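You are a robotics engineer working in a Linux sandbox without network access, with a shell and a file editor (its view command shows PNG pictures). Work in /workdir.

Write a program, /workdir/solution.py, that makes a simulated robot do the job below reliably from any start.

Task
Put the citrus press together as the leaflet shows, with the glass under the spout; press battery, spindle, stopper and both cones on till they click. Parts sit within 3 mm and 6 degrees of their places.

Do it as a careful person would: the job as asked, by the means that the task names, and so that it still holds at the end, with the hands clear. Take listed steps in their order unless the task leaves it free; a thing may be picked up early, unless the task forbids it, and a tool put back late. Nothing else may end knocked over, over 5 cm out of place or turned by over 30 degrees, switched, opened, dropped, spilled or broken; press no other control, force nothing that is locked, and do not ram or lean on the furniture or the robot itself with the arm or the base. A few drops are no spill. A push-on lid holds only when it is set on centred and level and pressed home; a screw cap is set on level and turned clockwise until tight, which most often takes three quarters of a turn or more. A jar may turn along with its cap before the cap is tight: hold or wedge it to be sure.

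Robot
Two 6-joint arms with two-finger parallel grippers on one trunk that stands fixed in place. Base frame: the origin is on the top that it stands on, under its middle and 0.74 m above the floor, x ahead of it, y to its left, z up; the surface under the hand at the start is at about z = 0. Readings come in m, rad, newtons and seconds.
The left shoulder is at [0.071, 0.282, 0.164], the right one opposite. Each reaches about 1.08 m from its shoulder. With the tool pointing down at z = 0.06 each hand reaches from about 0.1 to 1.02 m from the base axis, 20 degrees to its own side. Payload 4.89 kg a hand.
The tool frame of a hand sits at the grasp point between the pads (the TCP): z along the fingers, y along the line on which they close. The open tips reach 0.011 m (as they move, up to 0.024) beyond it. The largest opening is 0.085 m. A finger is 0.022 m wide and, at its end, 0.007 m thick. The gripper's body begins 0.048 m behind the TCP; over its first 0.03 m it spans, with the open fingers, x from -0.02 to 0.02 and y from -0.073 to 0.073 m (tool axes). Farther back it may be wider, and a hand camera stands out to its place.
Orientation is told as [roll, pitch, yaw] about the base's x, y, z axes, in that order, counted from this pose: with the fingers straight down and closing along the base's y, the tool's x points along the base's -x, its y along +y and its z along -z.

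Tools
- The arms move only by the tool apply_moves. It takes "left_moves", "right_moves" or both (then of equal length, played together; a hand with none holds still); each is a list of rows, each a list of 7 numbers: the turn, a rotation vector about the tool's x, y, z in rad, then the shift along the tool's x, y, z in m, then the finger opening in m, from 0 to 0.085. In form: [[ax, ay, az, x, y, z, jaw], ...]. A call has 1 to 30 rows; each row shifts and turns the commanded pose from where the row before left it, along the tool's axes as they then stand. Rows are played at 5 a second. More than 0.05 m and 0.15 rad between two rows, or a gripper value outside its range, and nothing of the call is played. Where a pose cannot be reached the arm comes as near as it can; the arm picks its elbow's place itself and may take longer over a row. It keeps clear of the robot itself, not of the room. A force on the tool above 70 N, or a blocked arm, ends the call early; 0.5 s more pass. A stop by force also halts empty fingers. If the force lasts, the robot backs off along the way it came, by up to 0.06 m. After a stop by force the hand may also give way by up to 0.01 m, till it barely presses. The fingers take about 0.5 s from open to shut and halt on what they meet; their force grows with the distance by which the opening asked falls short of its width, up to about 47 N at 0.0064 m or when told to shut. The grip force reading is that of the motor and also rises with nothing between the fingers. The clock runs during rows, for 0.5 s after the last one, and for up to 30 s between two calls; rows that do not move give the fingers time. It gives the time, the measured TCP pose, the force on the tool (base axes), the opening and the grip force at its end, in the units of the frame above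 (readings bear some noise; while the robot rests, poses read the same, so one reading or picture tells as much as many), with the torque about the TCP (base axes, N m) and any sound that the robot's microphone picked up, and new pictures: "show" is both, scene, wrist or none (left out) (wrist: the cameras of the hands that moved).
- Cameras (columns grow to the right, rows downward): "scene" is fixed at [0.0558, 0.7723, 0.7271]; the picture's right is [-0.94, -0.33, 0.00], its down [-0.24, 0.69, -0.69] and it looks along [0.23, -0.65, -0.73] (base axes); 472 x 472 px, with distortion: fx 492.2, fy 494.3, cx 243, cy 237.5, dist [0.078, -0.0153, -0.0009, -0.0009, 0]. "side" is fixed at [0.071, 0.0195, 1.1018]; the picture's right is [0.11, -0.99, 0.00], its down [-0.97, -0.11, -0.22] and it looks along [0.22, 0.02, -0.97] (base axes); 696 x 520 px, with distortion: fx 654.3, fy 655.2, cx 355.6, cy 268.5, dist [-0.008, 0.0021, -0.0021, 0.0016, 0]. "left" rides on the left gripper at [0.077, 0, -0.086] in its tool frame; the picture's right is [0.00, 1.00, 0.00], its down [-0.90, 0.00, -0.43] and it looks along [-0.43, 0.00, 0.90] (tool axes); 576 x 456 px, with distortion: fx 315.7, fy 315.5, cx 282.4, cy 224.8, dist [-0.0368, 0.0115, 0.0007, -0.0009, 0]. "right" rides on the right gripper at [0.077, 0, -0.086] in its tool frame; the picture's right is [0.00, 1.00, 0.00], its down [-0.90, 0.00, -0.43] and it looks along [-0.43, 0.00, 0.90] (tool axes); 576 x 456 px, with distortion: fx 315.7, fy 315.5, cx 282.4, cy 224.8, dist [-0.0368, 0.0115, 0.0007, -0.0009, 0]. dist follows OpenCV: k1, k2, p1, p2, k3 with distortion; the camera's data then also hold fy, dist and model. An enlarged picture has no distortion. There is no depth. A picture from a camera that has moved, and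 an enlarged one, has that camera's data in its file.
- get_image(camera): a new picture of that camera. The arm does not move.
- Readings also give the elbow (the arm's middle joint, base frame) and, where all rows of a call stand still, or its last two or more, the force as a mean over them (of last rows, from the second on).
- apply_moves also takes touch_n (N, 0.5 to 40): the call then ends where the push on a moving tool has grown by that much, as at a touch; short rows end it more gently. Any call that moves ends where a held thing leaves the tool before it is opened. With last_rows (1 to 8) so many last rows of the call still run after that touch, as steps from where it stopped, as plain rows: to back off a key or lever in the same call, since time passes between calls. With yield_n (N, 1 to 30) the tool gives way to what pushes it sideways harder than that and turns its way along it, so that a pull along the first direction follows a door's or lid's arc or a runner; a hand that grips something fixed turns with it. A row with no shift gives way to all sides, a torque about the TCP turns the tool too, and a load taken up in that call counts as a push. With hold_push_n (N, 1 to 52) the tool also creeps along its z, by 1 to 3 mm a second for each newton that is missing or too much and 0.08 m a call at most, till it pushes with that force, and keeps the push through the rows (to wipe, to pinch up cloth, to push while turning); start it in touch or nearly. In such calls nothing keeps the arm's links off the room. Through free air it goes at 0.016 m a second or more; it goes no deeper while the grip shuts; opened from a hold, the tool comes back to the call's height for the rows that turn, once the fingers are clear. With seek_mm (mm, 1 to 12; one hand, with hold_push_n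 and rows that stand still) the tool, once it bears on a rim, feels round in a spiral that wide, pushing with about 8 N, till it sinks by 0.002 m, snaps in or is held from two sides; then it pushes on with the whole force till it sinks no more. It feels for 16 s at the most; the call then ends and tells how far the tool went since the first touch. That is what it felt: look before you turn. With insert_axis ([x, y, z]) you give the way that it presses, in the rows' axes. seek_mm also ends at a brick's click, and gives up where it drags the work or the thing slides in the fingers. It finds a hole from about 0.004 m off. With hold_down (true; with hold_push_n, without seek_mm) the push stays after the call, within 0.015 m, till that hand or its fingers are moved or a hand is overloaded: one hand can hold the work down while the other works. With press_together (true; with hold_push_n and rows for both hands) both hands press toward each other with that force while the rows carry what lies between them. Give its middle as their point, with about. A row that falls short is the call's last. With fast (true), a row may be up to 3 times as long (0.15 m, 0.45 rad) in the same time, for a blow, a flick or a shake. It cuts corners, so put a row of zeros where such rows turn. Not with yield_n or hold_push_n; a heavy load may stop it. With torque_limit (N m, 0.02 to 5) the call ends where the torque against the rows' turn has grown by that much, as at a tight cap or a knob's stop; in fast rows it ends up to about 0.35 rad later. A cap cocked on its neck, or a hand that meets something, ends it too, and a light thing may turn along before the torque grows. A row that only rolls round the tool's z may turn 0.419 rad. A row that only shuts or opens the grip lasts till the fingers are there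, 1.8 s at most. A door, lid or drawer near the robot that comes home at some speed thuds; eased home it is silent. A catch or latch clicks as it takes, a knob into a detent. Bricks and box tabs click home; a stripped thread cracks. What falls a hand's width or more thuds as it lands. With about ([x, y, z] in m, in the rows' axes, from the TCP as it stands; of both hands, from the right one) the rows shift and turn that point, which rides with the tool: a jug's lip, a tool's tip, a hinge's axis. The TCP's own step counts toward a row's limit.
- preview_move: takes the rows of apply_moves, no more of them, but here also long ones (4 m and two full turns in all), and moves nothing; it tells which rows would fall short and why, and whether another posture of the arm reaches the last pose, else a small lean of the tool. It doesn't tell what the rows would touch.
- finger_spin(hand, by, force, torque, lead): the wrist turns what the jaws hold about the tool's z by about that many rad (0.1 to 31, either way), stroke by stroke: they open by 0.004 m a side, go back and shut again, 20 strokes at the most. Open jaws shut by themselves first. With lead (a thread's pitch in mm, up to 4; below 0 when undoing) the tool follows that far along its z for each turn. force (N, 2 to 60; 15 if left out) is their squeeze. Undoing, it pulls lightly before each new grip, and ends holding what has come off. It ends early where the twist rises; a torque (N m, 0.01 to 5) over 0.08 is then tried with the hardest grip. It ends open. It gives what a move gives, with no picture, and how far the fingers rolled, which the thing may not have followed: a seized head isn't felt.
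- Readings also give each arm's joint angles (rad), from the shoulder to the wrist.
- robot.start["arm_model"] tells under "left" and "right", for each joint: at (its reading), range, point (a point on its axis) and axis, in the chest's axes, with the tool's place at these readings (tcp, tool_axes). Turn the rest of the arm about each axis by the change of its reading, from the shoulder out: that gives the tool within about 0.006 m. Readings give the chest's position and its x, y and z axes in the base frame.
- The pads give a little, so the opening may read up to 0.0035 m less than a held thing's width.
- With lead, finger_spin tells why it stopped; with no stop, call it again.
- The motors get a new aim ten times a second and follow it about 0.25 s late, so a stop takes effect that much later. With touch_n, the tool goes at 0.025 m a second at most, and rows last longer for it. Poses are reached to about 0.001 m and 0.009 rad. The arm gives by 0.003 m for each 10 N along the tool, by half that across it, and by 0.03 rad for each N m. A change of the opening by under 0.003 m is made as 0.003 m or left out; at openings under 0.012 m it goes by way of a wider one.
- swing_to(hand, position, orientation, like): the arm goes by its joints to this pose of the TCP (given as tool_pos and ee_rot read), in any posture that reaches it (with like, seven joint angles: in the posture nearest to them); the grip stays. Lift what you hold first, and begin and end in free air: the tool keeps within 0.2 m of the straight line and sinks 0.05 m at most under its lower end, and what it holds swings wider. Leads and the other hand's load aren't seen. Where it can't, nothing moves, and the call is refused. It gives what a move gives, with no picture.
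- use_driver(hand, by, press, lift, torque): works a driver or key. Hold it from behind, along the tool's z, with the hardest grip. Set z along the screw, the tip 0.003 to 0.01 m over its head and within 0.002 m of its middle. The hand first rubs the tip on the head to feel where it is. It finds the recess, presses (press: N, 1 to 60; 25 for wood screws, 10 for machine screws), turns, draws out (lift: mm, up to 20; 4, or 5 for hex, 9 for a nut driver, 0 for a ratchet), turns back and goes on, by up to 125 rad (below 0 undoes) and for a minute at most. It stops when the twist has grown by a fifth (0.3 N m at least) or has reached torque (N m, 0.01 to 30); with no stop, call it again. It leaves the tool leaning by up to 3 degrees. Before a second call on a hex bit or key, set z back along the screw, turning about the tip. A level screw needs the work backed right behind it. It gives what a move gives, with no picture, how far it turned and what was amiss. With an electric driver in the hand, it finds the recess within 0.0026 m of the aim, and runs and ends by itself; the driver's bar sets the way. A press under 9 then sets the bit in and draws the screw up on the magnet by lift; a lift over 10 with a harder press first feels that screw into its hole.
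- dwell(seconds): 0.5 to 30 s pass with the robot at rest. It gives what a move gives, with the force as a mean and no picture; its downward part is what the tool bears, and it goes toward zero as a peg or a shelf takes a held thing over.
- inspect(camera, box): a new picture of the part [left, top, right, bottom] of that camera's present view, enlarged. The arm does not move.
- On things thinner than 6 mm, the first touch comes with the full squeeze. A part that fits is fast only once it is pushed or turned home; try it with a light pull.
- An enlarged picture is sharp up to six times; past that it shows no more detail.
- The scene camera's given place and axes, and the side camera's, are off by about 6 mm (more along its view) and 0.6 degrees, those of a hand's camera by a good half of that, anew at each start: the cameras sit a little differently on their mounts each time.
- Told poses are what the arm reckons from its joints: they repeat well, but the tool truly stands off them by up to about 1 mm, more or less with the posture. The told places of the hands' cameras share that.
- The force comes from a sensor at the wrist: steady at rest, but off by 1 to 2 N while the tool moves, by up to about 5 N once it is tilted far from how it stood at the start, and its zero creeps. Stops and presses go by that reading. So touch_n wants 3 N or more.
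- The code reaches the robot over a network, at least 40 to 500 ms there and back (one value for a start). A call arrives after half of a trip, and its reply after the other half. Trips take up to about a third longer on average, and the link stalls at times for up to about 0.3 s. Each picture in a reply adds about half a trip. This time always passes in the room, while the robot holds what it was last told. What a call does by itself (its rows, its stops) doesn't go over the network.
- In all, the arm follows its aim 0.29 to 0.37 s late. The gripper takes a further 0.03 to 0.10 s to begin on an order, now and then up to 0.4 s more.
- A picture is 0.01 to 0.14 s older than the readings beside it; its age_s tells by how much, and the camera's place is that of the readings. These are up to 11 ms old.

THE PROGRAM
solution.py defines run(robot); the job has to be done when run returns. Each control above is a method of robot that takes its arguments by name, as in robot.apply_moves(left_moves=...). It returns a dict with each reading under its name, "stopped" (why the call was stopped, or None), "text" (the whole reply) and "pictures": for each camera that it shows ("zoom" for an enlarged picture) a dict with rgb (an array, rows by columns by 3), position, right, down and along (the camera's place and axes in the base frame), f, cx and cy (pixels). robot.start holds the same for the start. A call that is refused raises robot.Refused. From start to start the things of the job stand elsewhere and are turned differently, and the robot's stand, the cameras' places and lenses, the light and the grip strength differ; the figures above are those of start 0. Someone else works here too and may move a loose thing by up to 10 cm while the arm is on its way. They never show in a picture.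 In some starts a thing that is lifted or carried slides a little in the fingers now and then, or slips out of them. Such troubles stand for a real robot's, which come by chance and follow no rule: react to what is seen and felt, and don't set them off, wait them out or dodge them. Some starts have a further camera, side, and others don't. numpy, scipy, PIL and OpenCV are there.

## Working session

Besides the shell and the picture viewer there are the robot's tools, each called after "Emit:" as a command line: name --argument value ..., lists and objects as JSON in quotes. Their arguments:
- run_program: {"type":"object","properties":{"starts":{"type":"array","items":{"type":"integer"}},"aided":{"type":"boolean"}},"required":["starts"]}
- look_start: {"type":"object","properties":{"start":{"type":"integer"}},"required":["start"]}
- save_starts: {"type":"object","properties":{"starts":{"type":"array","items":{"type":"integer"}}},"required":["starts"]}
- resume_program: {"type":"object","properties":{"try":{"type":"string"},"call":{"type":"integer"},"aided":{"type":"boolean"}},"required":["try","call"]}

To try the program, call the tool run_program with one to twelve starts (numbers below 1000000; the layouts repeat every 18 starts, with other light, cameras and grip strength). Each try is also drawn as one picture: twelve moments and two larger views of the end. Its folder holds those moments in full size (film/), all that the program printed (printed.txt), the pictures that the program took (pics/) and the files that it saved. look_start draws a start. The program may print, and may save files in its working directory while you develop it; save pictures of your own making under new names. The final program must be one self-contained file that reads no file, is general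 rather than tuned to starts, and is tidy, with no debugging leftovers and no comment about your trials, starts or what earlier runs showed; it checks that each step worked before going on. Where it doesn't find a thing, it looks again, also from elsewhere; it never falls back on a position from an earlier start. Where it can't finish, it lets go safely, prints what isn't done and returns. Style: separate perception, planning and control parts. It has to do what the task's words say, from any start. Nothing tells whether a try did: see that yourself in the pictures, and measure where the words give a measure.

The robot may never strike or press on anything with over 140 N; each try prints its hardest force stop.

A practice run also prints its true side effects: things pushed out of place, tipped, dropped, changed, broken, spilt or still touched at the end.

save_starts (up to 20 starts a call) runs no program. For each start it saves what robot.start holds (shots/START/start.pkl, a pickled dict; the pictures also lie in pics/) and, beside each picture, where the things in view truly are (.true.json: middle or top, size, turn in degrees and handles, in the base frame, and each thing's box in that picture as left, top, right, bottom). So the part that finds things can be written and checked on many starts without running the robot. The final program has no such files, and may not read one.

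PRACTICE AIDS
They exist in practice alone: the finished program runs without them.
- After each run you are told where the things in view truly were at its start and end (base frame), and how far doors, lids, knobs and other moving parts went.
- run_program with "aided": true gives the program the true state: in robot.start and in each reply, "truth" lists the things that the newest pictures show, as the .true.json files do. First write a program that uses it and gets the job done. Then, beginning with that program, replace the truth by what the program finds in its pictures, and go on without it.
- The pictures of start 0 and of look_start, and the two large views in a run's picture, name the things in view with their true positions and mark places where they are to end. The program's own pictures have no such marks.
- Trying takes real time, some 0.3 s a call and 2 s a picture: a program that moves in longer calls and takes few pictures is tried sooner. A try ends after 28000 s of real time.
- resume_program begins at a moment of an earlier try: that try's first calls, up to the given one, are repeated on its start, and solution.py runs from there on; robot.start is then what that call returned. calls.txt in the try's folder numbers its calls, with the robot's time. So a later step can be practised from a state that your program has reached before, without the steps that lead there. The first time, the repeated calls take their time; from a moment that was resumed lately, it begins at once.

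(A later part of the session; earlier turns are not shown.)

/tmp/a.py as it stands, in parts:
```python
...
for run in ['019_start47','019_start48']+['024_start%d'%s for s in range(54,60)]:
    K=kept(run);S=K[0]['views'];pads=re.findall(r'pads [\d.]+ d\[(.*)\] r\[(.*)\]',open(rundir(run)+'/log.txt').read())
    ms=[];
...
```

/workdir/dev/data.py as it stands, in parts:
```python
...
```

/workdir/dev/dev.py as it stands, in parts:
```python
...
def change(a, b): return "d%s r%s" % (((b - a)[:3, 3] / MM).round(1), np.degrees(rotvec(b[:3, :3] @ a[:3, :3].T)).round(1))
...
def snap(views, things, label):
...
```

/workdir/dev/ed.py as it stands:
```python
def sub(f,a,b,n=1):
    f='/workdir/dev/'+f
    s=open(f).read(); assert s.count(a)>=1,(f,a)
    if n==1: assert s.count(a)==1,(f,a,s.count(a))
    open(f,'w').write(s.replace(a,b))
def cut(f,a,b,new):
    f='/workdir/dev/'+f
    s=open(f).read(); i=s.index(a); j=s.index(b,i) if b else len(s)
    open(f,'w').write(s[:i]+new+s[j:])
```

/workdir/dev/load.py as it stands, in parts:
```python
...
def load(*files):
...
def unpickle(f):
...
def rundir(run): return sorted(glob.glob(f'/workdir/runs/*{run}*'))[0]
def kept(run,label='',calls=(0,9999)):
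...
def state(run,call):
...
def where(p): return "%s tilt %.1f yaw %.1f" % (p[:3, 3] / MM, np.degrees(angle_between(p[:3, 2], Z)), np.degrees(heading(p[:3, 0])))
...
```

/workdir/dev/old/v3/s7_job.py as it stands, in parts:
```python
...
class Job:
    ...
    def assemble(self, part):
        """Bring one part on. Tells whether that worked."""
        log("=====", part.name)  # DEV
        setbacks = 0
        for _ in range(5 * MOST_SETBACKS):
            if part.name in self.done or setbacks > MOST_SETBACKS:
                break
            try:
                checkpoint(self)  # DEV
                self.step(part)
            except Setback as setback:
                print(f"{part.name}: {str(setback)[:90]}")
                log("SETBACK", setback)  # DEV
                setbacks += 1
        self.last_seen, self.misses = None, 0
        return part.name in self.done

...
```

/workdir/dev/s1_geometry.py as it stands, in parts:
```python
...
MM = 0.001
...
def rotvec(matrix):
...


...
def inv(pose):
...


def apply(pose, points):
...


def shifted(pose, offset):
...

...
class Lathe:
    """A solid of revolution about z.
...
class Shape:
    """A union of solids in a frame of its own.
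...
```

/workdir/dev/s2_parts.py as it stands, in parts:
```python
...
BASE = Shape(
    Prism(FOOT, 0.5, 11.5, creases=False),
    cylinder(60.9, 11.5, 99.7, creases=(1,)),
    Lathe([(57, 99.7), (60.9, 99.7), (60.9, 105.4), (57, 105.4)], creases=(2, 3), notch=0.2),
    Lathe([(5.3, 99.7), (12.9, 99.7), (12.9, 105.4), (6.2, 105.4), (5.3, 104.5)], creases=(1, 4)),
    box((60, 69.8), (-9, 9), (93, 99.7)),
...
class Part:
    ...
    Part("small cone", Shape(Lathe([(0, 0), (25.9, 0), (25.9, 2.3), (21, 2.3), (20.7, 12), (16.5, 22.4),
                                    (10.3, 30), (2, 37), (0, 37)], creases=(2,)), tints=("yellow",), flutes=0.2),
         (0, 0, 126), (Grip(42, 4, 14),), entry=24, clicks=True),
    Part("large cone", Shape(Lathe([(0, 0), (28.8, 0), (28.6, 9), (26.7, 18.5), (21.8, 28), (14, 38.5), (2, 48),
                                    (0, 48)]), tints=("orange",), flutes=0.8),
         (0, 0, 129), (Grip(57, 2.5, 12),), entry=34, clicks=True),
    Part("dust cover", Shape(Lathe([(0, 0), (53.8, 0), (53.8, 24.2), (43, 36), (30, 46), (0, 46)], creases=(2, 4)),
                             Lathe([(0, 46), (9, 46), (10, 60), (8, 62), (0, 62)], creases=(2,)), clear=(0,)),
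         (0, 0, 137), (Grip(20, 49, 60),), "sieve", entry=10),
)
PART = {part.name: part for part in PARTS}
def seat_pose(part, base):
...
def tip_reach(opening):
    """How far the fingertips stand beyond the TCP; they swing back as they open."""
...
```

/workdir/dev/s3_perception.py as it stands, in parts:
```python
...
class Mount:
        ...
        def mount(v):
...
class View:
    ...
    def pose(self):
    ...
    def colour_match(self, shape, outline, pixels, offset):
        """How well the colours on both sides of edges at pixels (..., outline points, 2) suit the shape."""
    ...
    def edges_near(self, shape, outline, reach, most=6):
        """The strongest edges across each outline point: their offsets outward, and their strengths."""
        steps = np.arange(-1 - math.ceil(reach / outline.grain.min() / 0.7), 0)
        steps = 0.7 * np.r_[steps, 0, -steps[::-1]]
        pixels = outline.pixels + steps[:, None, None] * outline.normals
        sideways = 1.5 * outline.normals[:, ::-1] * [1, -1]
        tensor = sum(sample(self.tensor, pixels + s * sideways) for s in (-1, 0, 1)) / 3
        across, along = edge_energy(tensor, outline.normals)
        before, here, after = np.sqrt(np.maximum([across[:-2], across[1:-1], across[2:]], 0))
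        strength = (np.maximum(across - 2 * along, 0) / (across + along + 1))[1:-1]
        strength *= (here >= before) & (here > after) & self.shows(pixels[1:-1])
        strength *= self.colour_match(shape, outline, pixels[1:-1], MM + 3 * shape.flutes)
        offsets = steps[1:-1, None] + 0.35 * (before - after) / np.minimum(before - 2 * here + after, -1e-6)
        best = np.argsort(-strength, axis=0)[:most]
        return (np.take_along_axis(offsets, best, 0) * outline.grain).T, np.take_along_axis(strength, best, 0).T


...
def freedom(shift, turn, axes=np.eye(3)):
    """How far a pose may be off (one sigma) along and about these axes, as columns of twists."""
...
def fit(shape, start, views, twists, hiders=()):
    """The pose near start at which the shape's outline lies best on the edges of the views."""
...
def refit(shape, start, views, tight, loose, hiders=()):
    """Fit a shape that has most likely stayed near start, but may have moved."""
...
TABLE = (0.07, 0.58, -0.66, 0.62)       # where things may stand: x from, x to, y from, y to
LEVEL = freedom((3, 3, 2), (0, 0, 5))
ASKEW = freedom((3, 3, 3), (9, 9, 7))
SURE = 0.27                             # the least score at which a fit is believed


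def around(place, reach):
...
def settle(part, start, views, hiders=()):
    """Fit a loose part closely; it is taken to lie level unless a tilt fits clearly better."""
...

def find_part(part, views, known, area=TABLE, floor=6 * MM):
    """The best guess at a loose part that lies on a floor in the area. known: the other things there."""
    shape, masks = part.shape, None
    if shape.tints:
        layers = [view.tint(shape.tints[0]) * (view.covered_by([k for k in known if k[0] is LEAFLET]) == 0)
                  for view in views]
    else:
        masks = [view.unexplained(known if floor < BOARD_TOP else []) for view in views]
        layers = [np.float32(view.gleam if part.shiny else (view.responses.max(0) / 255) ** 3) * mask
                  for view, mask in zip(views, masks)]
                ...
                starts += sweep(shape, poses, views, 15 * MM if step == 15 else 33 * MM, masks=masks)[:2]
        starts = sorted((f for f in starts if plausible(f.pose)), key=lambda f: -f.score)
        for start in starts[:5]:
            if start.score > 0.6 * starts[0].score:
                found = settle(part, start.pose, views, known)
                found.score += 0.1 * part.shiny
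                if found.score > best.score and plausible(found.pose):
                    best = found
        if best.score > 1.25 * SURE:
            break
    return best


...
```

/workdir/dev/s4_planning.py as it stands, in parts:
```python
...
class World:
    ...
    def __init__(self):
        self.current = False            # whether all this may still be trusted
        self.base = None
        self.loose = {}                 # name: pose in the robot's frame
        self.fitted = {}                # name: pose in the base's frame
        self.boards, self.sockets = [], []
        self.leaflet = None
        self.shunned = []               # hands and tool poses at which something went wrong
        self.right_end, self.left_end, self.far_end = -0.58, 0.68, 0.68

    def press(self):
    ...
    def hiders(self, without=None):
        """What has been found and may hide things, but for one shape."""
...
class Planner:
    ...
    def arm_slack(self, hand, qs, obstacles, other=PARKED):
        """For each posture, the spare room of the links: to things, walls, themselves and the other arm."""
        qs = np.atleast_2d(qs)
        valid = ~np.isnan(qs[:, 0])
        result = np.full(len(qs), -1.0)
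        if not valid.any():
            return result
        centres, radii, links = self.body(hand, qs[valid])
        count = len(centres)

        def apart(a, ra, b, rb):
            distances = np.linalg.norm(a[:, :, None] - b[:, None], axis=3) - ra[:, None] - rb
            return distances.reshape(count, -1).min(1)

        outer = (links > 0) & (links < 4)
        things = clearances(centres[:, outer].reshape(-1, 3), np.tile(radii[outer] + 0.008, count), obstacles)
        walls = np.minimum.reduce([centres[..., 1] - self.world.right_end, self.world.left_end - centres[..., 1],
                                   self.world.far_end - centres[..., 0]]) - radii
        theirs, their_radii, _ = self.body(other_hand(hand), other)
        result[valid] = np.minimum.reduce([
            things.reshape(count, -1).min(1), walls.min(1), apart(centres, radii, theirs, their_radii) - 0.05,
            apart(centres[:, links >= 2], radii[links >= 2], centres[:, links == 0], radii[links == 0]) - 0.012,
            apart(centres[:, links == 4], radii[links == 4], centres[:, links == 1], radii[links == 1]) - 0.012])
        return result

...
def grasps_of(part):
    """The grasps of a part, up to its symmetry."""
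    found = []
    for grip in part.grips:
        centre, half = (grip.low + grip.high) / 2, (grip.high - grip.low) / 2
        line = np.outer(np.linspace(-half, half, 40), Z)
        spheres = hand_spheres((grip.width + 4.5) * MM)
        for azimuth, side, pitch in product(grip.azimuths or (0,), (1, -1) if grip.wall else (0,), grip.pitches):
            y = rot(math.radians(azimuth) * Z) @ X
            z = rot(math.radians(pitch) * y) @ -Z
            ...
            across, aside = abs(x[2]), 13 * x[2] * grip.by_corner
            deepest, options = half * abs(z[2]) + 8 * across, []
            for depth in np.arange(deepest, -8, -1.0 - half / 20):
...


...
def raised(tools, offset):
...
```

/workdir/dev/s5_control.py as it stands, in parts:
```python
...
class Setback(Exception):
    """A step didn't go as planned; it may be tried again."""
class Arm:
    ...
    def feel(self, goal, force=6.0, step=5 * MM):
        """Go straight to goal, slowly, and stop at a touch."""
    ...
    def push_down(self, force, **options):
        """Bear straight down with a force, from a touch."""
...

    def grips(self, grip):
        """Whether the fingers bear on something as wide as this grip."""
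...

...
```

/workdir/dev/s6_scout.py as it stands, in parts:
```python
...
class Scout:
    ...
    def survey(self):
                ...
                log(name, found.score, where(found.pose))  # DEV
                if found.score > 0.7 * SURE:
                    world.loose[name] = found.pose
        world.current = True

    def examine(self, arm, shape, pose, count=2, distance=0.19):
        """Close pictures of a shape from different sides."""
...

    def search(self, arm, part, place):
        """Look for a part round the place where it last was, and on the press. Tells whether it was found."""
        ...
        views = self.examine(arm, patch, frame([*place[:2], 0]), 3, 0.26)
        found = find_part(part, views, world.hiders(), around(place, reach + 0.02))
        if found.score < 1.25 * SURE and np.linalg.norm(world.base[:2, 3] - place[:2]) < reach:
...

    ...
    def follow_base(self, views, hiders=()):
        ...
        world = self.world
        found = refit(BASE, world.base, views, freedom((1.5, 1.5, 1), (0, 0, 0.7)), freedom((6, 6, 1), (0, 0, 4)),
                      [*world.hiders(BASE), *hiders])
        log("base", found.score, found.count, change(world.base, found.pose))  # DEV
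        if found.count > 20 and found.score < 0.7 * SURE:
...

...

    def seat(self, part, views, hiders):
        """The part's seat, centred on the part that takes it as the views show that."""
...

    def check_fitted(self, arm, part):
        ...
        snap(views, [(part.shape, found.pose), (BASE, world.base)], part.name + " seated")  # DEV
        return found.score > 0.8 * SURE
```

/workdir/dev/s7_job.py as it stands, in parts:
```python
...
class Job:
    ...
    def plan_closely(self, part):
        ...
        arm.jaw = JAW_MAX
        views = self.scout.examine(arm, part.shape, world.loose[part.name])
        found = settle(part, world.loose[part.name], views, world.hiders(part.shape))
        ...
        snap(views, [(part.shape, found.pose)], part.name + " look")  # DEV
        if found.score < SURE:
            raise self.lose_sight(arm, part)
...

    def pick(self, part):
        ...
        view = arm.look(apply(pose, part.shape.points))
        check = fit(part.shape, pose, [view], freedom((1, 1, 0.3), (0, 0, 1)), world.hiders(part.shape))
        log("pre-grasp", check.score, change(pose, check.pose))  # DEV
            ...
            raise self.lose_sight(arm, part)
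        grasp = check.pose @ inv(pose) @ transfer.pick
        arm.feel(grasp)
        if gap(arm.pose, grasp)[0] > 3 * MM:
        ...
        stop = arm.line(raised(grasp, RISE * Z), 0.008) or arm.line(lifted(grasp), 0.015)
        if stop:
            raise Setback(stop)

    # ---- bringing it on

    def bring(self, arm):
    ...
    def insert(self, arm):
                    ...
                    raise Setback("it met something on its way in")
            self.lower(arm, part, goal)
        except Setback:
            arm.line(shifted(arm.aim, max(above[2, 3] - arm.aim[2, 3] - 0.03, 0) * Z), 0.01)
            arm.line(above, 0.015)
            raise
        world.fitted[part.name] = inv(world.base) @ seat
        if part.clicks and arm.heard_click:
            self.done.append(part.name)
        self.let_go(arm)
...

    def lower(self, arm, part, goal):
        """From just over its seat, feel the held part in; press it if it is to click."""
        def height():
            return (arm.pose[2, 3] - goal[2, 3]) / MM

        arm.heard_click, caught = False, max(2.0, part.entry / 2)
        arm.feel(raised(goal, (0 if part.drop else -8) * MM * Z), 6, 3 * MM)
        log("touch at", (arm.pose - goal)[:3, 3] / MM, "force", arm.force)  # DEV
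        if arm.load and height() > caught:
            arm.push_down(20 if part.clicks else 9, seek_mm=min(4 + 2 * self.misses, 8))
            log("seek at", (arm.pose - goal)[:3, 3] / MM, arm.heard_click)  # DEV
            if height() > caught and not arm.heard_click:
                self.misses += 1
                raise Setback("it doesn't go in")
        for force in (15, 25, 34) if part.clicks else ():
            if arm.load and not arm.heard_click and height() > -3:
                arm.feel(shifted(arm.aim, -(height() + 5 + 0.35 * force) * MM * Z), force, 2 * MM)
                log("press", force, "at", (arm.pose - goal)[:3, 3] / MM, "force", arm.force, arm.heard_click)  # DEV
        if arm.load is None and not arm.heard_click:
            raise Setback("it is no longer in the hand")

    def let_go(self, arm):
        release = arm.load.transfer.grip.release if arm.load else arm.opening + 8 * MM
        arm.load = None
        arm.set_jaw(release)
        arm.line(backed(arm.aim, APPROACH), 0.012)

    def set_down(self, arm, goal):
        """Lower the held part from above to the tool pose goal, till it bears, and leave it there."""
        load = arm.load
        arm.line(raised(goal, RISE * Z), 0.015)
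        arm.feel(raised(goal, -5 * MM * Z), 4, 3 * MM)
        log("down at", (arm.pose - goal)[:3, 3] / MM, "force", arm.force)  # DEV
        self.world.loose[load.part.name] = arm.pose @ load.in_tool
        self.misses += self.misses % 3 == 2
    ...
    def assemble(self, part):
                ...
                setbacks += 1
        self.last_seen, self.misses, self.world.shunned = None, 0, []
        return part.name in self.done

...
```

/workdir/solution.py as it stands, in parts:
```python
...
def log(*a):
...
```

```bash
cd /workdir; sed -i "s/    K=kept(run);/    K=[k for k in kept(run) if k['views']];/" /tmp/a.py; dev/r /tmp/a.py
```

```text
start47 0 [-0.05 -0.43  0.39] old z-0.3 d0.9 new z-0.1 d0.4 anchor z-0.4 d0.2
start47 1 [ 0.08  0.02 -0.13] old z+0.1 d0.2 new z+0.2 d0.2 anchor z+0.1 d0.6
start48 0 [ 0.11  0.18 -0.33] old z-0.7 d0.5 new z+0.2 d0.4 anchor z+0.5 d0.5
start48 1 [-0.16 -0.37 -0.15] old z+0.1 d0.2 new z+0.1 d0.3 anchor z-0.4 d0.2
start54 0 [-0.05 -0.05  0.18] old z-0.2 d1.6 new z+0.2 d0.3 anchor z+0.1 d0.2
start54 1 [-0.32 -0.11 -0.34] old z-0.1 d0.5 new z-0.1 d0.5 anchor z-0.3 d0.2
start55 0 [ 0.21 -0.03 -0.04] old z+0.4 d0.5 new z+0.5 d0.3 anchor z+0.5 d0.3
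start55 1 [0.08 0.17 0.14] old z+0.1 d0.3 new z+0.2 d0.4 anchor z+0.5 d0.5
start56 0 [ 0.1  -0.67 -0.14] old z+0.3 d1.3 new z+0.5 d0.6 anchor z+0.1 d0.4
start56 1 [-0.24 -0.51 -0.42] old z-0.1 d0.4 new z+0.3 d0.5 anchor z-0.6 d0.3
start57 0 [-0.3   0.05 -0.12] old z-0.9 d0.7 new z+0.1 d0.7 anchor z+0.1 d0.7
start57 1 [-0.   -0.07 -0.21] old z+0.3 d0.3 new z+0.3 d0.3 anchor z+0.2 d0.2
start58 0 [-0.01 -0.5  -0.06] old z+4.0 d2.7 new z+0.9 d0.5 anchor z+0.4 d0.5
start58 1 [-0.08  0.18  0.18] old z+12.6 d0.4 new z+12.6 d0.4 anchor z+13.0 d0.6
start59 0 [0.04 0.57 0.08]
start59 1 [-0.    0.04 -0.03] old z-2.1 d2.0 new z+0.4 d0.7 anchor z+0.5 d0.7
old 15.404035441016257 0.8391736300474449 53 50
new 15.385926188105797 0.46762889339738606 53 50
anchor 15.399212422382833 0.534785141840569 53 50
```

```bash
cd /workdir; for d in runs/023* runs/024*; do sed -n '/===== seal ring/,/===== coll/p' $d/log.txt | grep "plan\|in hand\|seated" | cut -c12-100 | head -3; done; cat > /tmp/a.py <<'E'
from load import *
P=PART['seal ring']
def info(t):
    tip=tip_reach(.007);c=apply(t,[[.011,0,tip],[-.011,0,tip]]);c=c[c[:,2].argmin()]/MM
    th=np.arccos(-t[2,2]);b=8.8-c[2];u=np.cross(t[:3,1],Z);u*=np.sign(u@t[:3,2])
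    return 'pitch %.0f bite %.1f corner %.1f mid %.1f'%(np.degrees(th),b,c@u,c@u+b*(1/np.tan(th)-np.tan(th))/2)
for g in grasps_of(P)[::4]:
    print([info(t) for t in g.tools[::2]],g.costs[::2])
for run in ('023_start48','024_start54','024_start55','024_start56','024_start57','024_start58'):
    for st in unpickle(rundir(run)+'/states.pkl'):
        for h,a in st['arms'].items():
            l=a['load']
            if l and l['name']=='seal ring': print(run,st['call'],info(inv(l['in_tool'])))
E
dev/r /tmp/a.py
```

```text
plan left 6.8 w7 open 21 tilt 23/42 seat
in hand 0.45 75 d[ 1.9 -0.3  0.2] r[-0.1  0.7 -0.1]
in hand 0.46 76 d[ 0.4 -0.  -0.3] r[-0.2  0.5 -0.1]
plan left 6.9 w7 open 21 tilt 23/42 seat
in hand 0.40 109 d[-1.7  0.4  0.7] r[-3.  11.6  6.9]
new plan left 10.5 w7 open 21 tilt 23/54 seat
plan left 8.0 w7 open 21 tilt 36/36 seat
in hand 0.83 79 d[ 0.4 -0.9 -0.5] r[0.5 1.9 0.4]
in hand 0.85 83 d[ 0.2 -0.1 -0.3] r[0.3 1.4 0.2]
plan left 6.9 w7 open 21 tilt 19/42 seat
in hand 0.78 91 d[ 4.1 -0.4 -2.6] r[ 3.9 -4.   6.5]
plan left 6.8 w7 open 21 tilt 20/42 seat
plan left 7.9 w7 open 21 tilt 42/42 seat
in hand 0.70 79 d[ 1.3 -0.5 -0.3] r[0.6 1.7 0.5]
in hand 0.78 81 d[ 0.3 -0.  -0.4] r[0.4 0.6 0.3]
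plan left 8.2 w7 open 21 tilt 27/42 seat
in hand 0.86 55 d[ 0.6  4.4 -1.6] r[ 0.  13.1  0. ]
new plan left 1.8 w7 open 21 tilt 27/29 seat
['pitch 42 bite 9.3 corner 1.3 mid 2.3', 'pitch 42 bite 7.5 corner -0.3 mid 0.5'] [0.17 0.92]
['pitch 36 bite 7.8 corner -1.7 mid 0.8'] [1.22]
['pitch 48 bite 7.8 corner 1.8 mid 1.0', 'pitch 48 bite 6.2 corner 0.1 mid -0.6'] [1.09 1.74]
['pitch 54 bite 7.8 corner 3.8 mid 1.3', 'pitch 54 bite 6.4 corner 1.9 mid -0.2'] [1.77 1.82]
023_start48 211 pitch 42 bite 9.3 corner 1.5 mid 2.4
024_start54 248 pitch 42 bite 9.1 corner 1.2 mid 2.0
024_start54 254 pitch 54 bite 7.9 corner -0.3 mid -2.9
024_start55 205 pitch 36 bite 7.3 corner -2.3 mid 0.0
024_start56 210 pitch 42 bite 8.8 corner 1.2 mid 2.2
024_start56 215 pitch 46 bite 11.3 corner 0.2 mid -0.2
024_start56 233 pitch 42 bite 9.2 corner 0.9 mid 1.8
024_start56 238 pitch 47 bite 11.6 corner 0.8 mid -0.2
024_start57 213 pitch 42 bite 7.4 corner -0.8 mid -0.0
024_start58 271 pitch 42 bite 9.4 corner 1.0 mid 2.0
024_start58 276 pitch 29 bite 11.4 corner 1.1 mid 8.3
```

```bash
cd /workdir/dev; cp s?_*.py old/ ; python3 - <<'E'
from ed import *
cut('s2_parts.py','''    Part("dust cover"''','''         (0, 0, 137)''','''    Part("dust cover", Shape(Lathe([(0, 0), (54.1, 0), (53.1, 25.4), (43, 36), (31.2, 46), (0, 46)]),
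                             Lathe([(0, 45.7), (9, 45.7), (10, 59.5), (7.5, 62), (0, 62)], creases=(2,)), clear=(0,)),
''')
E
cat > /tmp/a.py <<'E'
from load import *
for run in ('019_start47','024_start54','024_start55','024_start56','024_start58'):
    pre=kept(run,'dust cover pre')[-1];sh=PART['dust cover'].shape
    f=fit(sh,pre['things'][0][1],pre['views'],freedom((1,1,.3),(0,0,1)))
    K=kept(run,'dust cover hover');w,P,st=state(run,K[0]['call']);l=[a['load'] for a in st['arms'].values() if a['load']][0];T=l['in_tool']
    print(run,'pre %.2f'%f.score,(f.pose-pre['things'][0][1])[:3,3]/MM,'in_tool',T[:3,3]/MM)
    for k in K:
        v=k['views'][0];ax=v.tool[:3,:3]
        for tw in (freedom((1, 0.6, 0.7), (1, 2, 1), ax),freedom((5, 1, 5), (3, 10, 4), ax)):
            g=fit(sh,v.tool@T,[v],tw);t=inv(v.tool)@g.pose
            print('   %.2f'%g.score,((t-T)[:3,3]/MM).round(1),np.degrees(rotvec(t[:3,:3]@T[:3,:3].T)).round(1),end='')
        print()
E
cd ..; dev/r /tmp/a.py
```

```text
019_start47 pre 0.75 [ 0.01 -0.02  0.25] in_tool [-0.81  0.   73.26]
   0.53 [-0.1  0.  -0.2] [ 0.   0.1 -0. ]   0.53 [-0.1  0.  -0.2] [-0.   0.1 -0. ]
   0.59 [-0.3 -0.1 -0.1] [ 0.1 -0.2  0. ]   0.59 [-0.3 -0.1 -0.1] [ 0.2 -0.1  0. ]
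024_start54 pre 0.81 [-0.03 -0.01  0.39] in_tool [-0.03  0.   72.93]
   0.76 [ 0.4  0.2 -0.8] [-0.1 -0.1 -0. ]   0.77 [ 0.4  0.2 -1. ] [-0.  -0.1 -0. ]
   0.75 [ 0.3  0.2 -0.8] [-0.1 -0.1 -0. ]   0.75 [ 0.3  0.2 -0.9] [-0.1 -0.2 -0. ]
024_start55 pre 0.82 [-0.1  -0.05  0.28] in_tool [-0.98  0.   72.91]
   0.63 [ 0.3  0.2 -0.7] [ 0.  -0.2  0. ]   0.64 [ 0.4  0.2 -0.8] [ 0.1 -0.2  0. ]
   0.63 [ 0.3  0.3 -0.6] [-0.  -0.1  0. ]   0.63 [ 0.4  0.3 -0.7] [ 0.  -0.1  0. ]
024_start56 pre 0.74 [-0.17 -0.01  0.44] in_tool [-0.13  0.   72.5 ]
   0.55 [ 0.2  0.2 -0.6] [-0.1 -0.   0. ]   0.56 [ 0.2  0.2 -0.7] [-0.  -0.1  0. ]
   0.64 [ 0.   0.2 -0.6] [-0.1 -0.3  0. ]   0.65 [ 0.   0.2 -0.7] [-0.1 -0.3 -0. ]
024_start58 pre 0.81 [-0.16 -0.01  0.34] in_tool [-0.46  0.   73.16]
   0.69 [ 0.6 -0.1 -0.7] [-0.1  0.2  0. ]   0.70 [ 0.6 -0.1 -0.9] [-0.1  0.2  0. ]
   0.73 [ 0.3 -0.1 -0.6] [ 0. -0. -0.]   0.73 [ 0.4 -0.1 -0.8] [ 0.  -0.1  0. ]
```

```bash
cd /workdir; cat > dev/opt.py <<'E'
# opt.py part: tune the lathe profile of a part on kept close views
from load import *
import sys,copy
RUNS=('019_start47','019_start48','024_start54','024_start55','024_start56','024_start57','024_start58')
def data(name):
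    D=[]
    for run in RUNS:
        for lab in('look','pre'):
            for k in kept(run,name+' '+lab)[-1:]:
                T=k['things'][0][1];z=apply(T,PART[name].shape.points)[:,2].min()
                if k['views'] and not(run=='024_start58' and k['views'][0].mount.pose[1,3]>0.003) and z<0.011 and (T[2,2]>.999 or name=='spindle'):
                    if name!='spindle': T[2,3]=0.008 if z>0.004 else 0
                    if fit(PART[name].shape,T,k['views'],LEVEL).score>.5: D.append((k['views'],T))
    return D
for name in sys.argv[1:]:
    D=data(name);base=PART[name].shape;L=base.solids[0];prof=L.profile/MM;top=prof[:,1].max()
    tw=freedom((.7,.7,.7 if name=='spindle' else .3),(1,1,1) if name=='spindle' else (0,0,1))
    def shape(p): return Shape(Lathe(p,L.creases),*base.solids[1:],tints=base.tints,clear=[k for k,s in enumerate(base.solids) if s not in base.opaque],flutes=base.flutes/MM)
    def fits(p): sh=shape(p);return [fit(sh,T,V,tw) for V,T in D]
    def ev(p): return np.mean([f.score for f in fits(p)])
    def bias(p):
        F=fits(p);d=[(F[i+1].pose-F[i].pose)[:3,3]@D[i+1][0][0].tool[:3,:2]/MM for i in range(len(D)-1) if len(D[i][0])==2 and len(D[i+1][0])==1]
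        return np.mean(d,0),np.mean([(f.pose-T)[2,3]/MM for f,(V,T) in zip(F,D)]).round(2)
    best=first=ev(prof);b0=bias(prof);p=prof.copy()
    for step in(.8,.4,.2,.2):
        for i in range(len(p)):
            for c in(0,1):
                if p[i,0]==0 or (c==1 and p[i,1] in(0,top)): continue
                for s in(1,-1):
                    while True:
                        q=p.copy();q[i,c]+=s*step;e=ev(q)
                        if e>best+2e-3: p,best=q,e
                        else: break
    print(name,len(D),'%.2f -> %.2f'%(first,best),b0,bias(p),'\n  ',[tuple(r) for r in p.round(1).tolist()],flush=True)
E
time dev/r opt.py "small cone" "large cone" glass "drip dish" spindle stopper "seal ring" sieve
```

```text
small cone 10 0.68 -> 0.82 (array([-0.11,  0.2 ]), np.float64(0.15)) (array([0.11, 0.2 ]), np.float64(0.16)) 
   [(0.0, 0.0), (25.5, 0.0), (25.9, 2.3), (25.8, 2.3), (20.7, 13.2), (16.5, 22.4), (10.3, 30.4), (2.0, 37.0), (0.0, 37.0)]
large cone 8 0.70 -> 0.73 (array([0.06, 0.28]), np.float64(-0.15)) (array([-0.09,  0.26]), np.float64(-0.08)) 
   [(0.0, 0.0), (28.8, 0.0), (28.2, 8.2), (26.7, 17.7), (21.8, 27.2), (14.0, 38.5), (2.0, 48.0), (0.0, 48.0)]
glass 12 0.64 -> 0.64 (array([-0.22,  0.17]), np.float64(0.22)) (array([-0.22,  0.17]), np.float64(0.22)) 
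   [(0.0, 0.0), (26.0, 0.0), (27.8, 71.6), (25.0, 71.6), (23.0, 6.0), (0.0, 6.0)]
drip dish 14 0.77 -> 0.79 (array([0.16, 0.09]), np.float64(-0.13)) (array([0.21, 0.08]), np.float64(0.0)) 
   [(0.0, 0.0), (32.2, 0.0), (32.9, 12.7), (30.1, 12.7), (29.7, 3.2), (0.0, 2.8)]
spindle 12 0.69 -> 0.70 (array([0.05, 0.02]), np.float64(-0.05)) (array([0.05, 0.02]), np.float64(-0.03)) 
   [(0.0, 0.0), (3.8, 0.0), (4.9, 1.1), (4.9, 18.0), (8.9, 18.0), (8.9, 22.8), (5.0, 23.8), (5.0, 59.7), (3.5, 62.0), (0.0, 62.0)]
stopper 6 0.91 -> 0.93 (array([0.13, 0.24]), np.float64(-0.03)) (array([0.12, 0.24]), np.float64(-0.11)) 
   [(0.0, 0.0), (3.4, 0.0), (4.4, 1.0), (5.2, 11.2), (9.9, 11.2), (10.1, 21.8), (8.6, 23.4), (0.0, 23.4)]
seal ring 7 0.77 -> 0.81 (array([0.24, 0.03]), np.float64(-0.08)) (array([0.24, 0.02]), np.float64(0.02)) 
   [(14.5, 0.0), (18.8, 0.0), (19.0, 0.2), (19.0, 6.9), (17.9, 8.8), (14.5, 8.8)]
sieve 8 0.78 -> 0.79 (array([0.99, 0.11]), np.float64(0.08)) (array([0.99, 0.11]), np.float64(0.13)) 
   [(13.6, 0.0), (49.0, 0.0), (50.0, 1.0), (50.0, 14.0), (57.7, 14.0), (57.7, 27.0), (54.9, 27.0), (54.7, 17.2), (47.0, 17.0), (47.0, 3.0), (12.0, 3.0)]
real	1m53.399s
user	1m51.674s
sys	0m0.872s
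```

```bash
cd /workdir; sed -i 's/(28.8, 0), (28.6, 9), (26.7, 18.5), (21.8, 28), (14, 38.5), (2, 48),/(28.8, 0), (28.2, 8.2), (26.7, 17.7), (21.8, 27.2), (14, 38.5), (2, 48),/' dev/s2_parts.py; cat > /tmp/a.py <<'E'
from load import *
for name in('small cone','large cone'):
  a=PART[name].shape;b=Shape(*a.solids,flutes=a.flutes/MM);c=Shape(*a.solids,flutes=0.5 if name[0]=='s' else 0.4)
  for run in ('019_start47','024_start54','024_start55','024_start56','024_start58'):
    K=kept(run,name+' hover');w,P,st=state(run,K[0]['call']);T=[x['load'] for x in st['arms'].values() if x['load']][0]['in_tool']
    print(name[:5],run[-2:],end=' ')
    for sh in a,b,c:
        t=T
        for k in K[:2]:
            v=k['views'][0];g=refit(sh,v.tool@t,[v],freedom((1, 0.6, 0.7), (1, 2, 1), v.tool[:3,:3]),freedom((5, 1, 5), (3, 10, 4), v.tool[:3,:3]));t=inv(v.tool)@g.pose
        print('| %.2f'%g.score,((t-T)[:3,3]/MM).round(1),np.degrees(rotvec(t[:3,:3]@T[:3,:3].T))[1].round(1),end=' ')
    print()
    for k in kept(run,name+' seated'):
        w,P,st=state(run,k['call']);w.base=k['things'][1][1];w.base[2,3]=0;s=seat_pose(PART[name],w.base);print('     seated',end=' ')
        for sh in a,b,c:
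            g=refit(sh,s,k['views'],freedom((1, 1, 2), (1, 1, 2)),freedom((4, 4, 6), (7, 7, 5)),w.hiders(a));print('| %.2f'%g.score,((g.pose-s)[:3,3]/MM).round(1),end=' ')
        print()
E
dev/r /tmp/a.py
```

```text
small 47 | 0.68 [-0.5  0.1  1.1] -4.0 | 0.70 [-0.4  0.1  0.9] -3.7 | 0.77 [-0.1  0.1  0.8] -1.8 
small 54 | 0.57 [-1.1  0.2  1.4] -4.3 | 0.64 [-0.3  0.3  0.3] -1.3 | 0.74 [-0.4  0.3  0.5] -1.3 
     seated | 0.46 [0.  0.5 1.7] | 0.62 [0.  0.4 1.7] | 0.68 [0.1 0.5 1.8] 
small 55 | 0.59 [-0.5  0.1  1.3] -3.8 | 0.69 [0.1 0.1 0. ] -2.0 | 0.77 [0.1 0.1 0.5] -1.5 
small 56 | 0.61 [-0.1  0.2  0.2] -1.6 | 0.68 [ 0.   0.2 -0. ] -1.4 | 0.75 [-0.   0.2  0.2] -0.9 
small 58 | 0.55 [-0.5  0.1  1.1] -1.4 | 0.63 [-0.3  0.1  0.8] -1.0 | 0.71 [-0.2  0.1  0.7] -0.5 
large 47 | 0.46 [ 0.8 -0.2  0.1] 0.6 | 0.60 [ 0.8 -0.2  0.1] 0.5 | 0.55 [ 0.8 -0.3 -0. ] 0.2 
     seated | 0.34 [-0.  -0.6  0.4] | 0.61 [ 0.  -0.7  0.5] | 0.56 [ 0.  -0.6  0.7] 
large 54 | 0.62 [-0.4  0.7  0.6] -1.1 | 0.74 [-0.2  0.5  0. ] -0.5 | 0.67 [ 0.   0.4 -0.4] -0.3 
     seated | 0.32 [-0.3 -0.  -0.6] | 0.61 [-0.2 -0.1  0.2] | 0.52 [-0.1 -0.1  0.5] 
large 55 | 0.69 [-0.3 -0.1 -0.2] 0.3 | 0.75 [-0.3 -0.1 -0.2] 0.3 | 0.71 [-0.  -0.  -0.5] 0.9 
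     seated | 0.23 [-0.1  0.2 -0.1] | 0.56 [-0.2  0.1  0.4] | 0.49 [-0.1  0.1  1. ] 
large 56 | 0.60 [-0.4  0.4  0.1] 0.0 | 0.66 [-0.4  0.4  0. ] 0.1 | 0.64 [-0.   0.2 -0.7] 0.2 
     seated | 0.39 [ 0.2 -0.1  0.1] | 0.57 [ 0.3 -0.2  0.1] | 0.50 [ 0.4 -0.1  0.7] 
large 58 | 0.54 [-0.1  0.3  0.8] -0.8 | 0.68 [0.  0.1 0.3] -0.1 | 0.64 [ 0.1  0.2 -0.2] -0.3 
```

```bash
cd /workdir/dev; python3 - <<'E'
from ed import *
sub('s2_parts.py','tints=("yellow",), flutes=0.2)','tints=("yellow",), flutes=0.5)')
sub('s3_perception.py','''        strength *= self.colour_match(shape, outline, pixels[1:-1], MM + 3 * shape.flutes)
''','''        if not shape.flutes:            # fluted flanks take on the colour of what is round them
            strength *= self.colour_match(shape, outline, pixels[1:-1], MM)
''')
sub('s3_perception.py','''SURE = 0.27                             # the least score at which a fit is believed
''','''SURE = 0.27                             # the least score at which a fit is believed
CERTAIN = 0.6                           # a score that no other way of lying is likely to beat
''')
sub('s3_perception.py','''def find_part(part, views, known, area=TABLE, floor=6 * MM):
    """The best guess at a loose part that lies on a floor in the area. known: the other things there."""''',
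'''def find_part(part, views, known, area=TABLE, floor=6 * MM, enough=1.25 * SURE):
    """The best guess at a loose part that lies on a floor in the area.

    known: the other things there. enough: the score at which no more is tried.
    """''')
sub('s3_perception.py','if best.score > 1.25 * SURE:\n            break','if best.score > enough:\n            break')
# planning
sub('s4_planning.py','''        self.shunned = []               # hands and tool poses at which something went wrong
''','''        self.shunned = []               # hands and tool poses at which something went wrong
        self.caution = 0.0              # more room for the arms to keep from themselves, after they have balked
''')
cut('s4_planning.py','''        result[valid] = np.minimum.reduce([
            things''','''        return result

    def route''','''        own = np.minimum.reduce([
            apart(centres, radii, theirs, their_radii) - 0.05,
            apart(centres[:, links >= 2], radii[links >= 2], centres[:, links == 0], radii[links == 0]) - 0.026,
            apart(centres[:, links == 4], radii[links == 4], centres[:, links == 1], radii[links == 1]) - 0.026])
        result[valid] = np.minimum.reduce([things.reshape(count, -1).min(1), walls.min(1), own - self.world.caution])
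''')
sub('s4_planning.py','''deepest, options = half * abs(z[2]) + 8 * across, []''','''deepest, options = half * abs(z[2]) + 8 * across - 2.3 * grip.by_corner, []''')
# control
sub('s5_control.py','''        if stop:
            raise Setback(stop)

    def unfold''','''        if stop:
            self.planner.world.caution = min(self.planner.world.caution + 0.01, 0.03)
            raise Setback(stop)

    def unfold''')
# scout
sub('s6_scout.py','''    def search(self, arm, part, place):''','''    def measure(self, arm, part, pose):
        """Look closely at a loose part. Unless it plainly lies as thought, other ways of lying are tried."""
        views, hiders = self.examine(arm, part.shape, pose), self.world.hiders(part.shape)
        found = settle(part, pose, views, hiders)
        if views and found.score < CERTAIN and apply(pose, part.shape.points)[:, 2].min() < 0.02:
            place = apply(pose, part.shape.middle)
            found = max(found, find_part(part, views, hiders, around(place, 0.04), enough=CERTAIN), key=lambda f: f.score)
        log("close look", found.score, where(found.pose), change(pose, found.pose))  # DEV
        snap(views, [(part.shape, found.pose)], part.name + " look")  # DEV
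        return found

    def search(self, arm, part, place):''')
sub('s6_scout.py','''found = find_part(part, views, world.hiders(), around(place, reach + 0.02))''','''found = find_part(part, views, world.hiders(), around(place, reach + 0.02), enough=CERTAIN)''')
cut('s6_scout.py','''        found = refit(BASE, world.base''','''        log("base", found.score, found.count''','''        found = refit(BASE, shifted(world.base, -world.base[2, 3] * Z), views, freedom((1.5, 1.5, 0.4), (0, 0, 0.7)),
                      freedom((6, 6, 0), (0, 0, 4)), [*world.hiders(BASE), *hiders])
''')
cut('s6_scout.py','''        if found.score > 0.7 * SURE:
            load.in_tool''','''    def seat(''','''        seen = found.score > 0.7 * SURE
        if not arm.grips(load.transfer.grip) and (arm.squeeze < 3 or not seen):
            snap([view], [(load.part.shape, found.pose)], "lost")  # DEV
            arm.load = None
            raise Setback("it is no longer in the hand")
        if seen:
            load.in_tool = inv(view.tool) @ found.pose

''')
sub('s6_scout.py','return found.score > 0.8 * SURE','return found.score > 1.15 * SURE')
# job
cut('s7_job.py','''        views = self.scout.examine(arm, part.shape, world.loose[part.name])''','''        if found.score < SURE:''','''        found = self.scout.measure(arm, part, world.loose[part.name])
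''')
sub('s7_job.py','''        check = fit(part.shape, pose, [view], freedom((1, 1, 0.3), (0, 0, 1)), world.hiders(part.shape))''',
'''        check = refit(part.shape, pose, [view], freedom((1, 1, 0.3), (0, 0, 1)), freedom((6, 6, 0), (0, 0, 10)),
                      world.hiders(part.shape))''')
sub('s7_job.py','''        grasp = check.pose @ inv(pose) @ transfer.pick
''','''        if np.linalg.norm(apply(check.pose, part.shape.points) - apply(pose, part.shape.points), axis=1).mean() > 4 * MM:
            world.loose[part.name] = check.pose
            raise Setback("it has been moved")
        grasp = check.pose @ inv(pose) @ transfer.pick
''')
sub('s7_job.py','''            self.lower(arm, part, goal)
''','''            self.lower(arm, part, goal)
            if part.onto != "base":
                self.straighten(arm, raised(goal, (seat_pose(part, world.base) - seat)[:3, 3]))
            if part.clicks:
                self.press(arm, goal)
            if arm.load is None and not arm.heard_click:
                raise Setback("it is no longer in the hand")
''')
cut('s7_job.py','''    def lower(self''','''    def let_go''','''    def lower(self, arm, part, goal):
        """From just over its seat, feel the held part in."""
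        def caught():
            return arm.load and not arm.heard_click and arm.above(goal) > max(2.0, part.entry / 2) * MM

        arm.heard_click, bottom = False, raised(goal, (0 if part.drop else -8) * MM * Z)
        arm.feel(bottom, 6, 3 * MM)
        log("touch at", (arm.pose - goal)[:3, 3] / MM, "force", arm.force)  # DEV
        if caught() and part.clicks:
            arm.feel(bottom, 11, 2 * MM)
            log("firmer at", (arm.pose - goal)[:3, 3] / MM, "force", arm.force)  # DEV
        if caught():
            arm.push_down(20 if part.clicks else 9, seek_mm=min(4 + 2 * self.misses, 8))
            log("seek at", (arm.pose - goal)[:3, 3] / MM, arm.heard_click)  # DEV
        if caught():
            self.misses += 1
            raise Setback("it doesn't go in")

    def straighten(self, arm, goal):
        """With the held part, draw the loose one that takes it to its proper place on the base."""
        shift = (goal - arm.pose)[:3, 3] * [1, 1, 0]
        if arm.load and np.linalg.norm(shift) > MM:
            arm.aim = arm.pose
            arm.feel(shifted(arm.aim, shift + 0.5 * MM * Z), 4, MM)
            log("straighten", shift / MM, "to", (arm.pose - goal)[:3, 3] / MM)  # DEV

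    def press(self, arm, goal):
        """Press the held part down, harder each time, till it clicks."""
        for force in (15, 25, 36):
            if arm.load and not arm.heard_click and arm.above(goal) > -7 * MM:
                arm.feel(shifted(arm.aim, -(arm.above(goal) + (6 + 0.35 * force) * MM) * Z), force, 2 * MM)
                log("press", force, "at", (arm.pose - goal)[:3, 3] / MM, "force", arm.force, arm.heard_click)  # DEV

''')
sub('s7_job.py','self.last_seen, self.misses, self.world.shunned = None, 0, []','self.last_seen, self.misses = None, 0\n        self.world.shunned, self.world.caution = [], 0.0')
sub('s5_control.py','''    def grips(self''','''    def above(self, pose):
        return self.pose[2, 3] - pose[2, 3]

    def grips(self''')
E
cat > /tmp/a.py <<'E'
from load import *
k=kept('024_start57','stopper look')[1];w,P,st=state('024_start57',k['call']);part=PART['stopper'];t=time.time()
f=find_part(part,k['views'],w.hiders(part.shape),around(k['things'][0][1][:3,3],0.04),enough=CERTAIN);print(f.score,where(f.pose),time.time()-t)
k=kept('024_start57','stopper search')[0];t=time.time()
f=find_part(part,k['views'],w.hiders(part.shape),around([.27,.157],0.16),enough=CERTAIN);print(f.score,where(f.pose),time.time()-t)
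for run in ('019_start47','024_start54','024_start55','024_start56','024_start57','024_start58'):
  for k in kept(run,' look'):
    part=PART[k['label'][:-5]];T=k['things'][0][1];w,P,st=state(run,k['call'])
    if not k['views'] or T[2,3]>0.03: continue
    f=settle(part,T,k['views'],w.hiders(part.shape))
    if f.score<0.66:
        t=time.time();g=find_part(part,k['views'],w.hiders(part.shape),around(apply(T,part.shape.middle),0.04),enough=CERTAIN)
        print(run[-2:],part.name,'%.2f %.2f'%(f.score,g.score),where(f.pose),'|',where(g.pose),'%.0fs'%(time.time()-t))
E
cd ..; dev/r /tmp/a.py
```

```text
0.8408281207084656 [271.53 155.66  18.63] tilt 90.0 yaw -103.1 1.126103401184082
0.6589917540550232 [271.66 155.93  18.79] tilt 90.0 yaw 75.9 1.4937005043029785
47 battery 0.51 0.51 [ 269.99 -489.05    8.48] tilt 0.0 yaw 90.2 | [ 269.99 -489.06    8.47] tilt 0.0 yaw 90.2 2s
47 glass 0.57 0.57 [ 455.09 -465.94    8.58] tilt 0.0 yaw 0.0 | [ 455.09 -465.94    8.57] tilt 0.0 yaw 90.1 1s
54 battery 0.52 0.52 [ 331.75 -438.07   10.05] tilt 90.0 yaw -90.1 | [ 331.75 -438.07   10.05] tilt 90.0 yaw -89.7 1s
54 battery 0.62 0.62 [ 410.28 -470.99   -0.11] tilt 0.0 yaw -134.7 | [ 410.28 -470.99   -0.11] tilt 0.0 yaw 45.3 1s
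54 spindle 0.62 0.71 [ 308.67 -492.06   10.98] tilt 96.0 yaw -71.8 | [ 308.66 -492.09   10.94] tilt 96.0 yaw -134.9 1s
55 spindle 0.60 0.72 [ 289.42 -310.04   19.59] tilt 96.0 yaw 67.1 | [ 289.43 -310.04   19.57] tilt 96.0 yaw 135.0 0s
56 spindle 0.57 0.67 [289.11 157.39  16.84] tilt 96.0 yaw -36.7 | [289.1  157.38  16.85] tilt 96.0 yaw -10.0 0s
57 battery 0.54 0.54 [329.01 502.34   9.96] tilt 90.0 yaw -90.6 | [329.01 502.34   9.96] tilt 90.0 yaw -90.0 1s
57 glass 0.64 0.64 [ 446.78 -442.83    8.53] tilt 0.0 yaw -0.0 | [ 446.77 -442.83    8.53] tilt 0.0 yaw 0.0 0s
57 spindle 0.62 0.72 [283.46 265.41  18.08] tilt 96.0 yaw 96.7 | [283.46 265.41  18.08] tilt 96.0 yaw 96.4 1s
57 spindle 0.61 0.44 [323.18 501.54  11.13] tilt 96.0 yaw 26.2 | [321.38 497.51  17.4 ] tilt 96.0 yaw 85.6 1s
57 stopper 0.04 0.85 [274.47 159.59   9.61] tilt 4.2 yaw -0.2 | [271.48 155.65  18.68] tilt 90.0 yaw -103.2 1s
57 stopper 0.47 0.84 [290.23 152.58   1.03] tilt 12.5 yaw -0.1 | [271.53 155.66  18.63] tilt 90.0 yaw -103.1 1s
57 stopper 0.19 0.19 [ 328.96 -167.61   11.97] tilt 0.0 yaw -0.0 | [ 328.96 -167.59   11.91] tilt 0.0 yaw -0.0 2s
57 stopper 0.44 0.44 [ 329.52 -167.94   12.45] tilt 0.0 yaw 120.2 | [ 329.51 -167.94   12.36] tilt 0.0 yaw -0.0 1s
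57 stopper 0.32 0.32 [ 329.34 -167.8    12.16] tilt 0.0 yaw 120.2 | [ 329.34 -167.81   12.02] tilt 0.0 yaw -179.9 1s
57 stopper 0.19 0.19 [ 329.15 -167.67   12.06] tilt 0.0 yaw 120.2 | [ 329.14 -167.65   12.01] tilt 0.0 yaw -0.0 1s
57 stopper 0.15 0.15 [ 329.27 -167.76   12.28] tilt 0.0 yaw -89.9 | [ 329.23 -167.72   12.17] tilt 0.0 yaw -0.0 1s
58 battery 0.65 0.65 [ 349.69 -451.28   17.86] tilt 90.0 yaw -131.1 | [ 349.69 -451.28   17.86] tilt 90.0 yaw -131.3 0s
58 battery 0.53 0.53 [ 492.33 -372.98   10.05] tilt 90.0 yaw 134.3 | [ 492.33 -372.98   10.05] tilt 90.0 yaw 133.8 1s
58 spindle 0.56 0.67 [471.32  54.37  16.13] tilt 96.0 yaw 47.0 | [467.47  50.99  15.93] tilt 96.0 yaw 47.0 0s
58 seal ring 0.50 0.50 [162.47 296.04   9.99] tilt 18.5 yaw 0.1 | [162.48 296.04   9.99] tilt 18.6 yaw -180.0 1s
58 stopper 0.45 0.46 [244.13 255.26  13.31] tilt 0.0 yaw 0.0 | [244.16 255.23  12.98] tilt 0.0 yaw 60.2 1s
58 sieve 0.48 0.50 [406.65 308.05  12.25] tilt 0.0 yaw 0.0 | [406.62 308.06  12.25] tilt 0.0 yaw 179.8 1s
```

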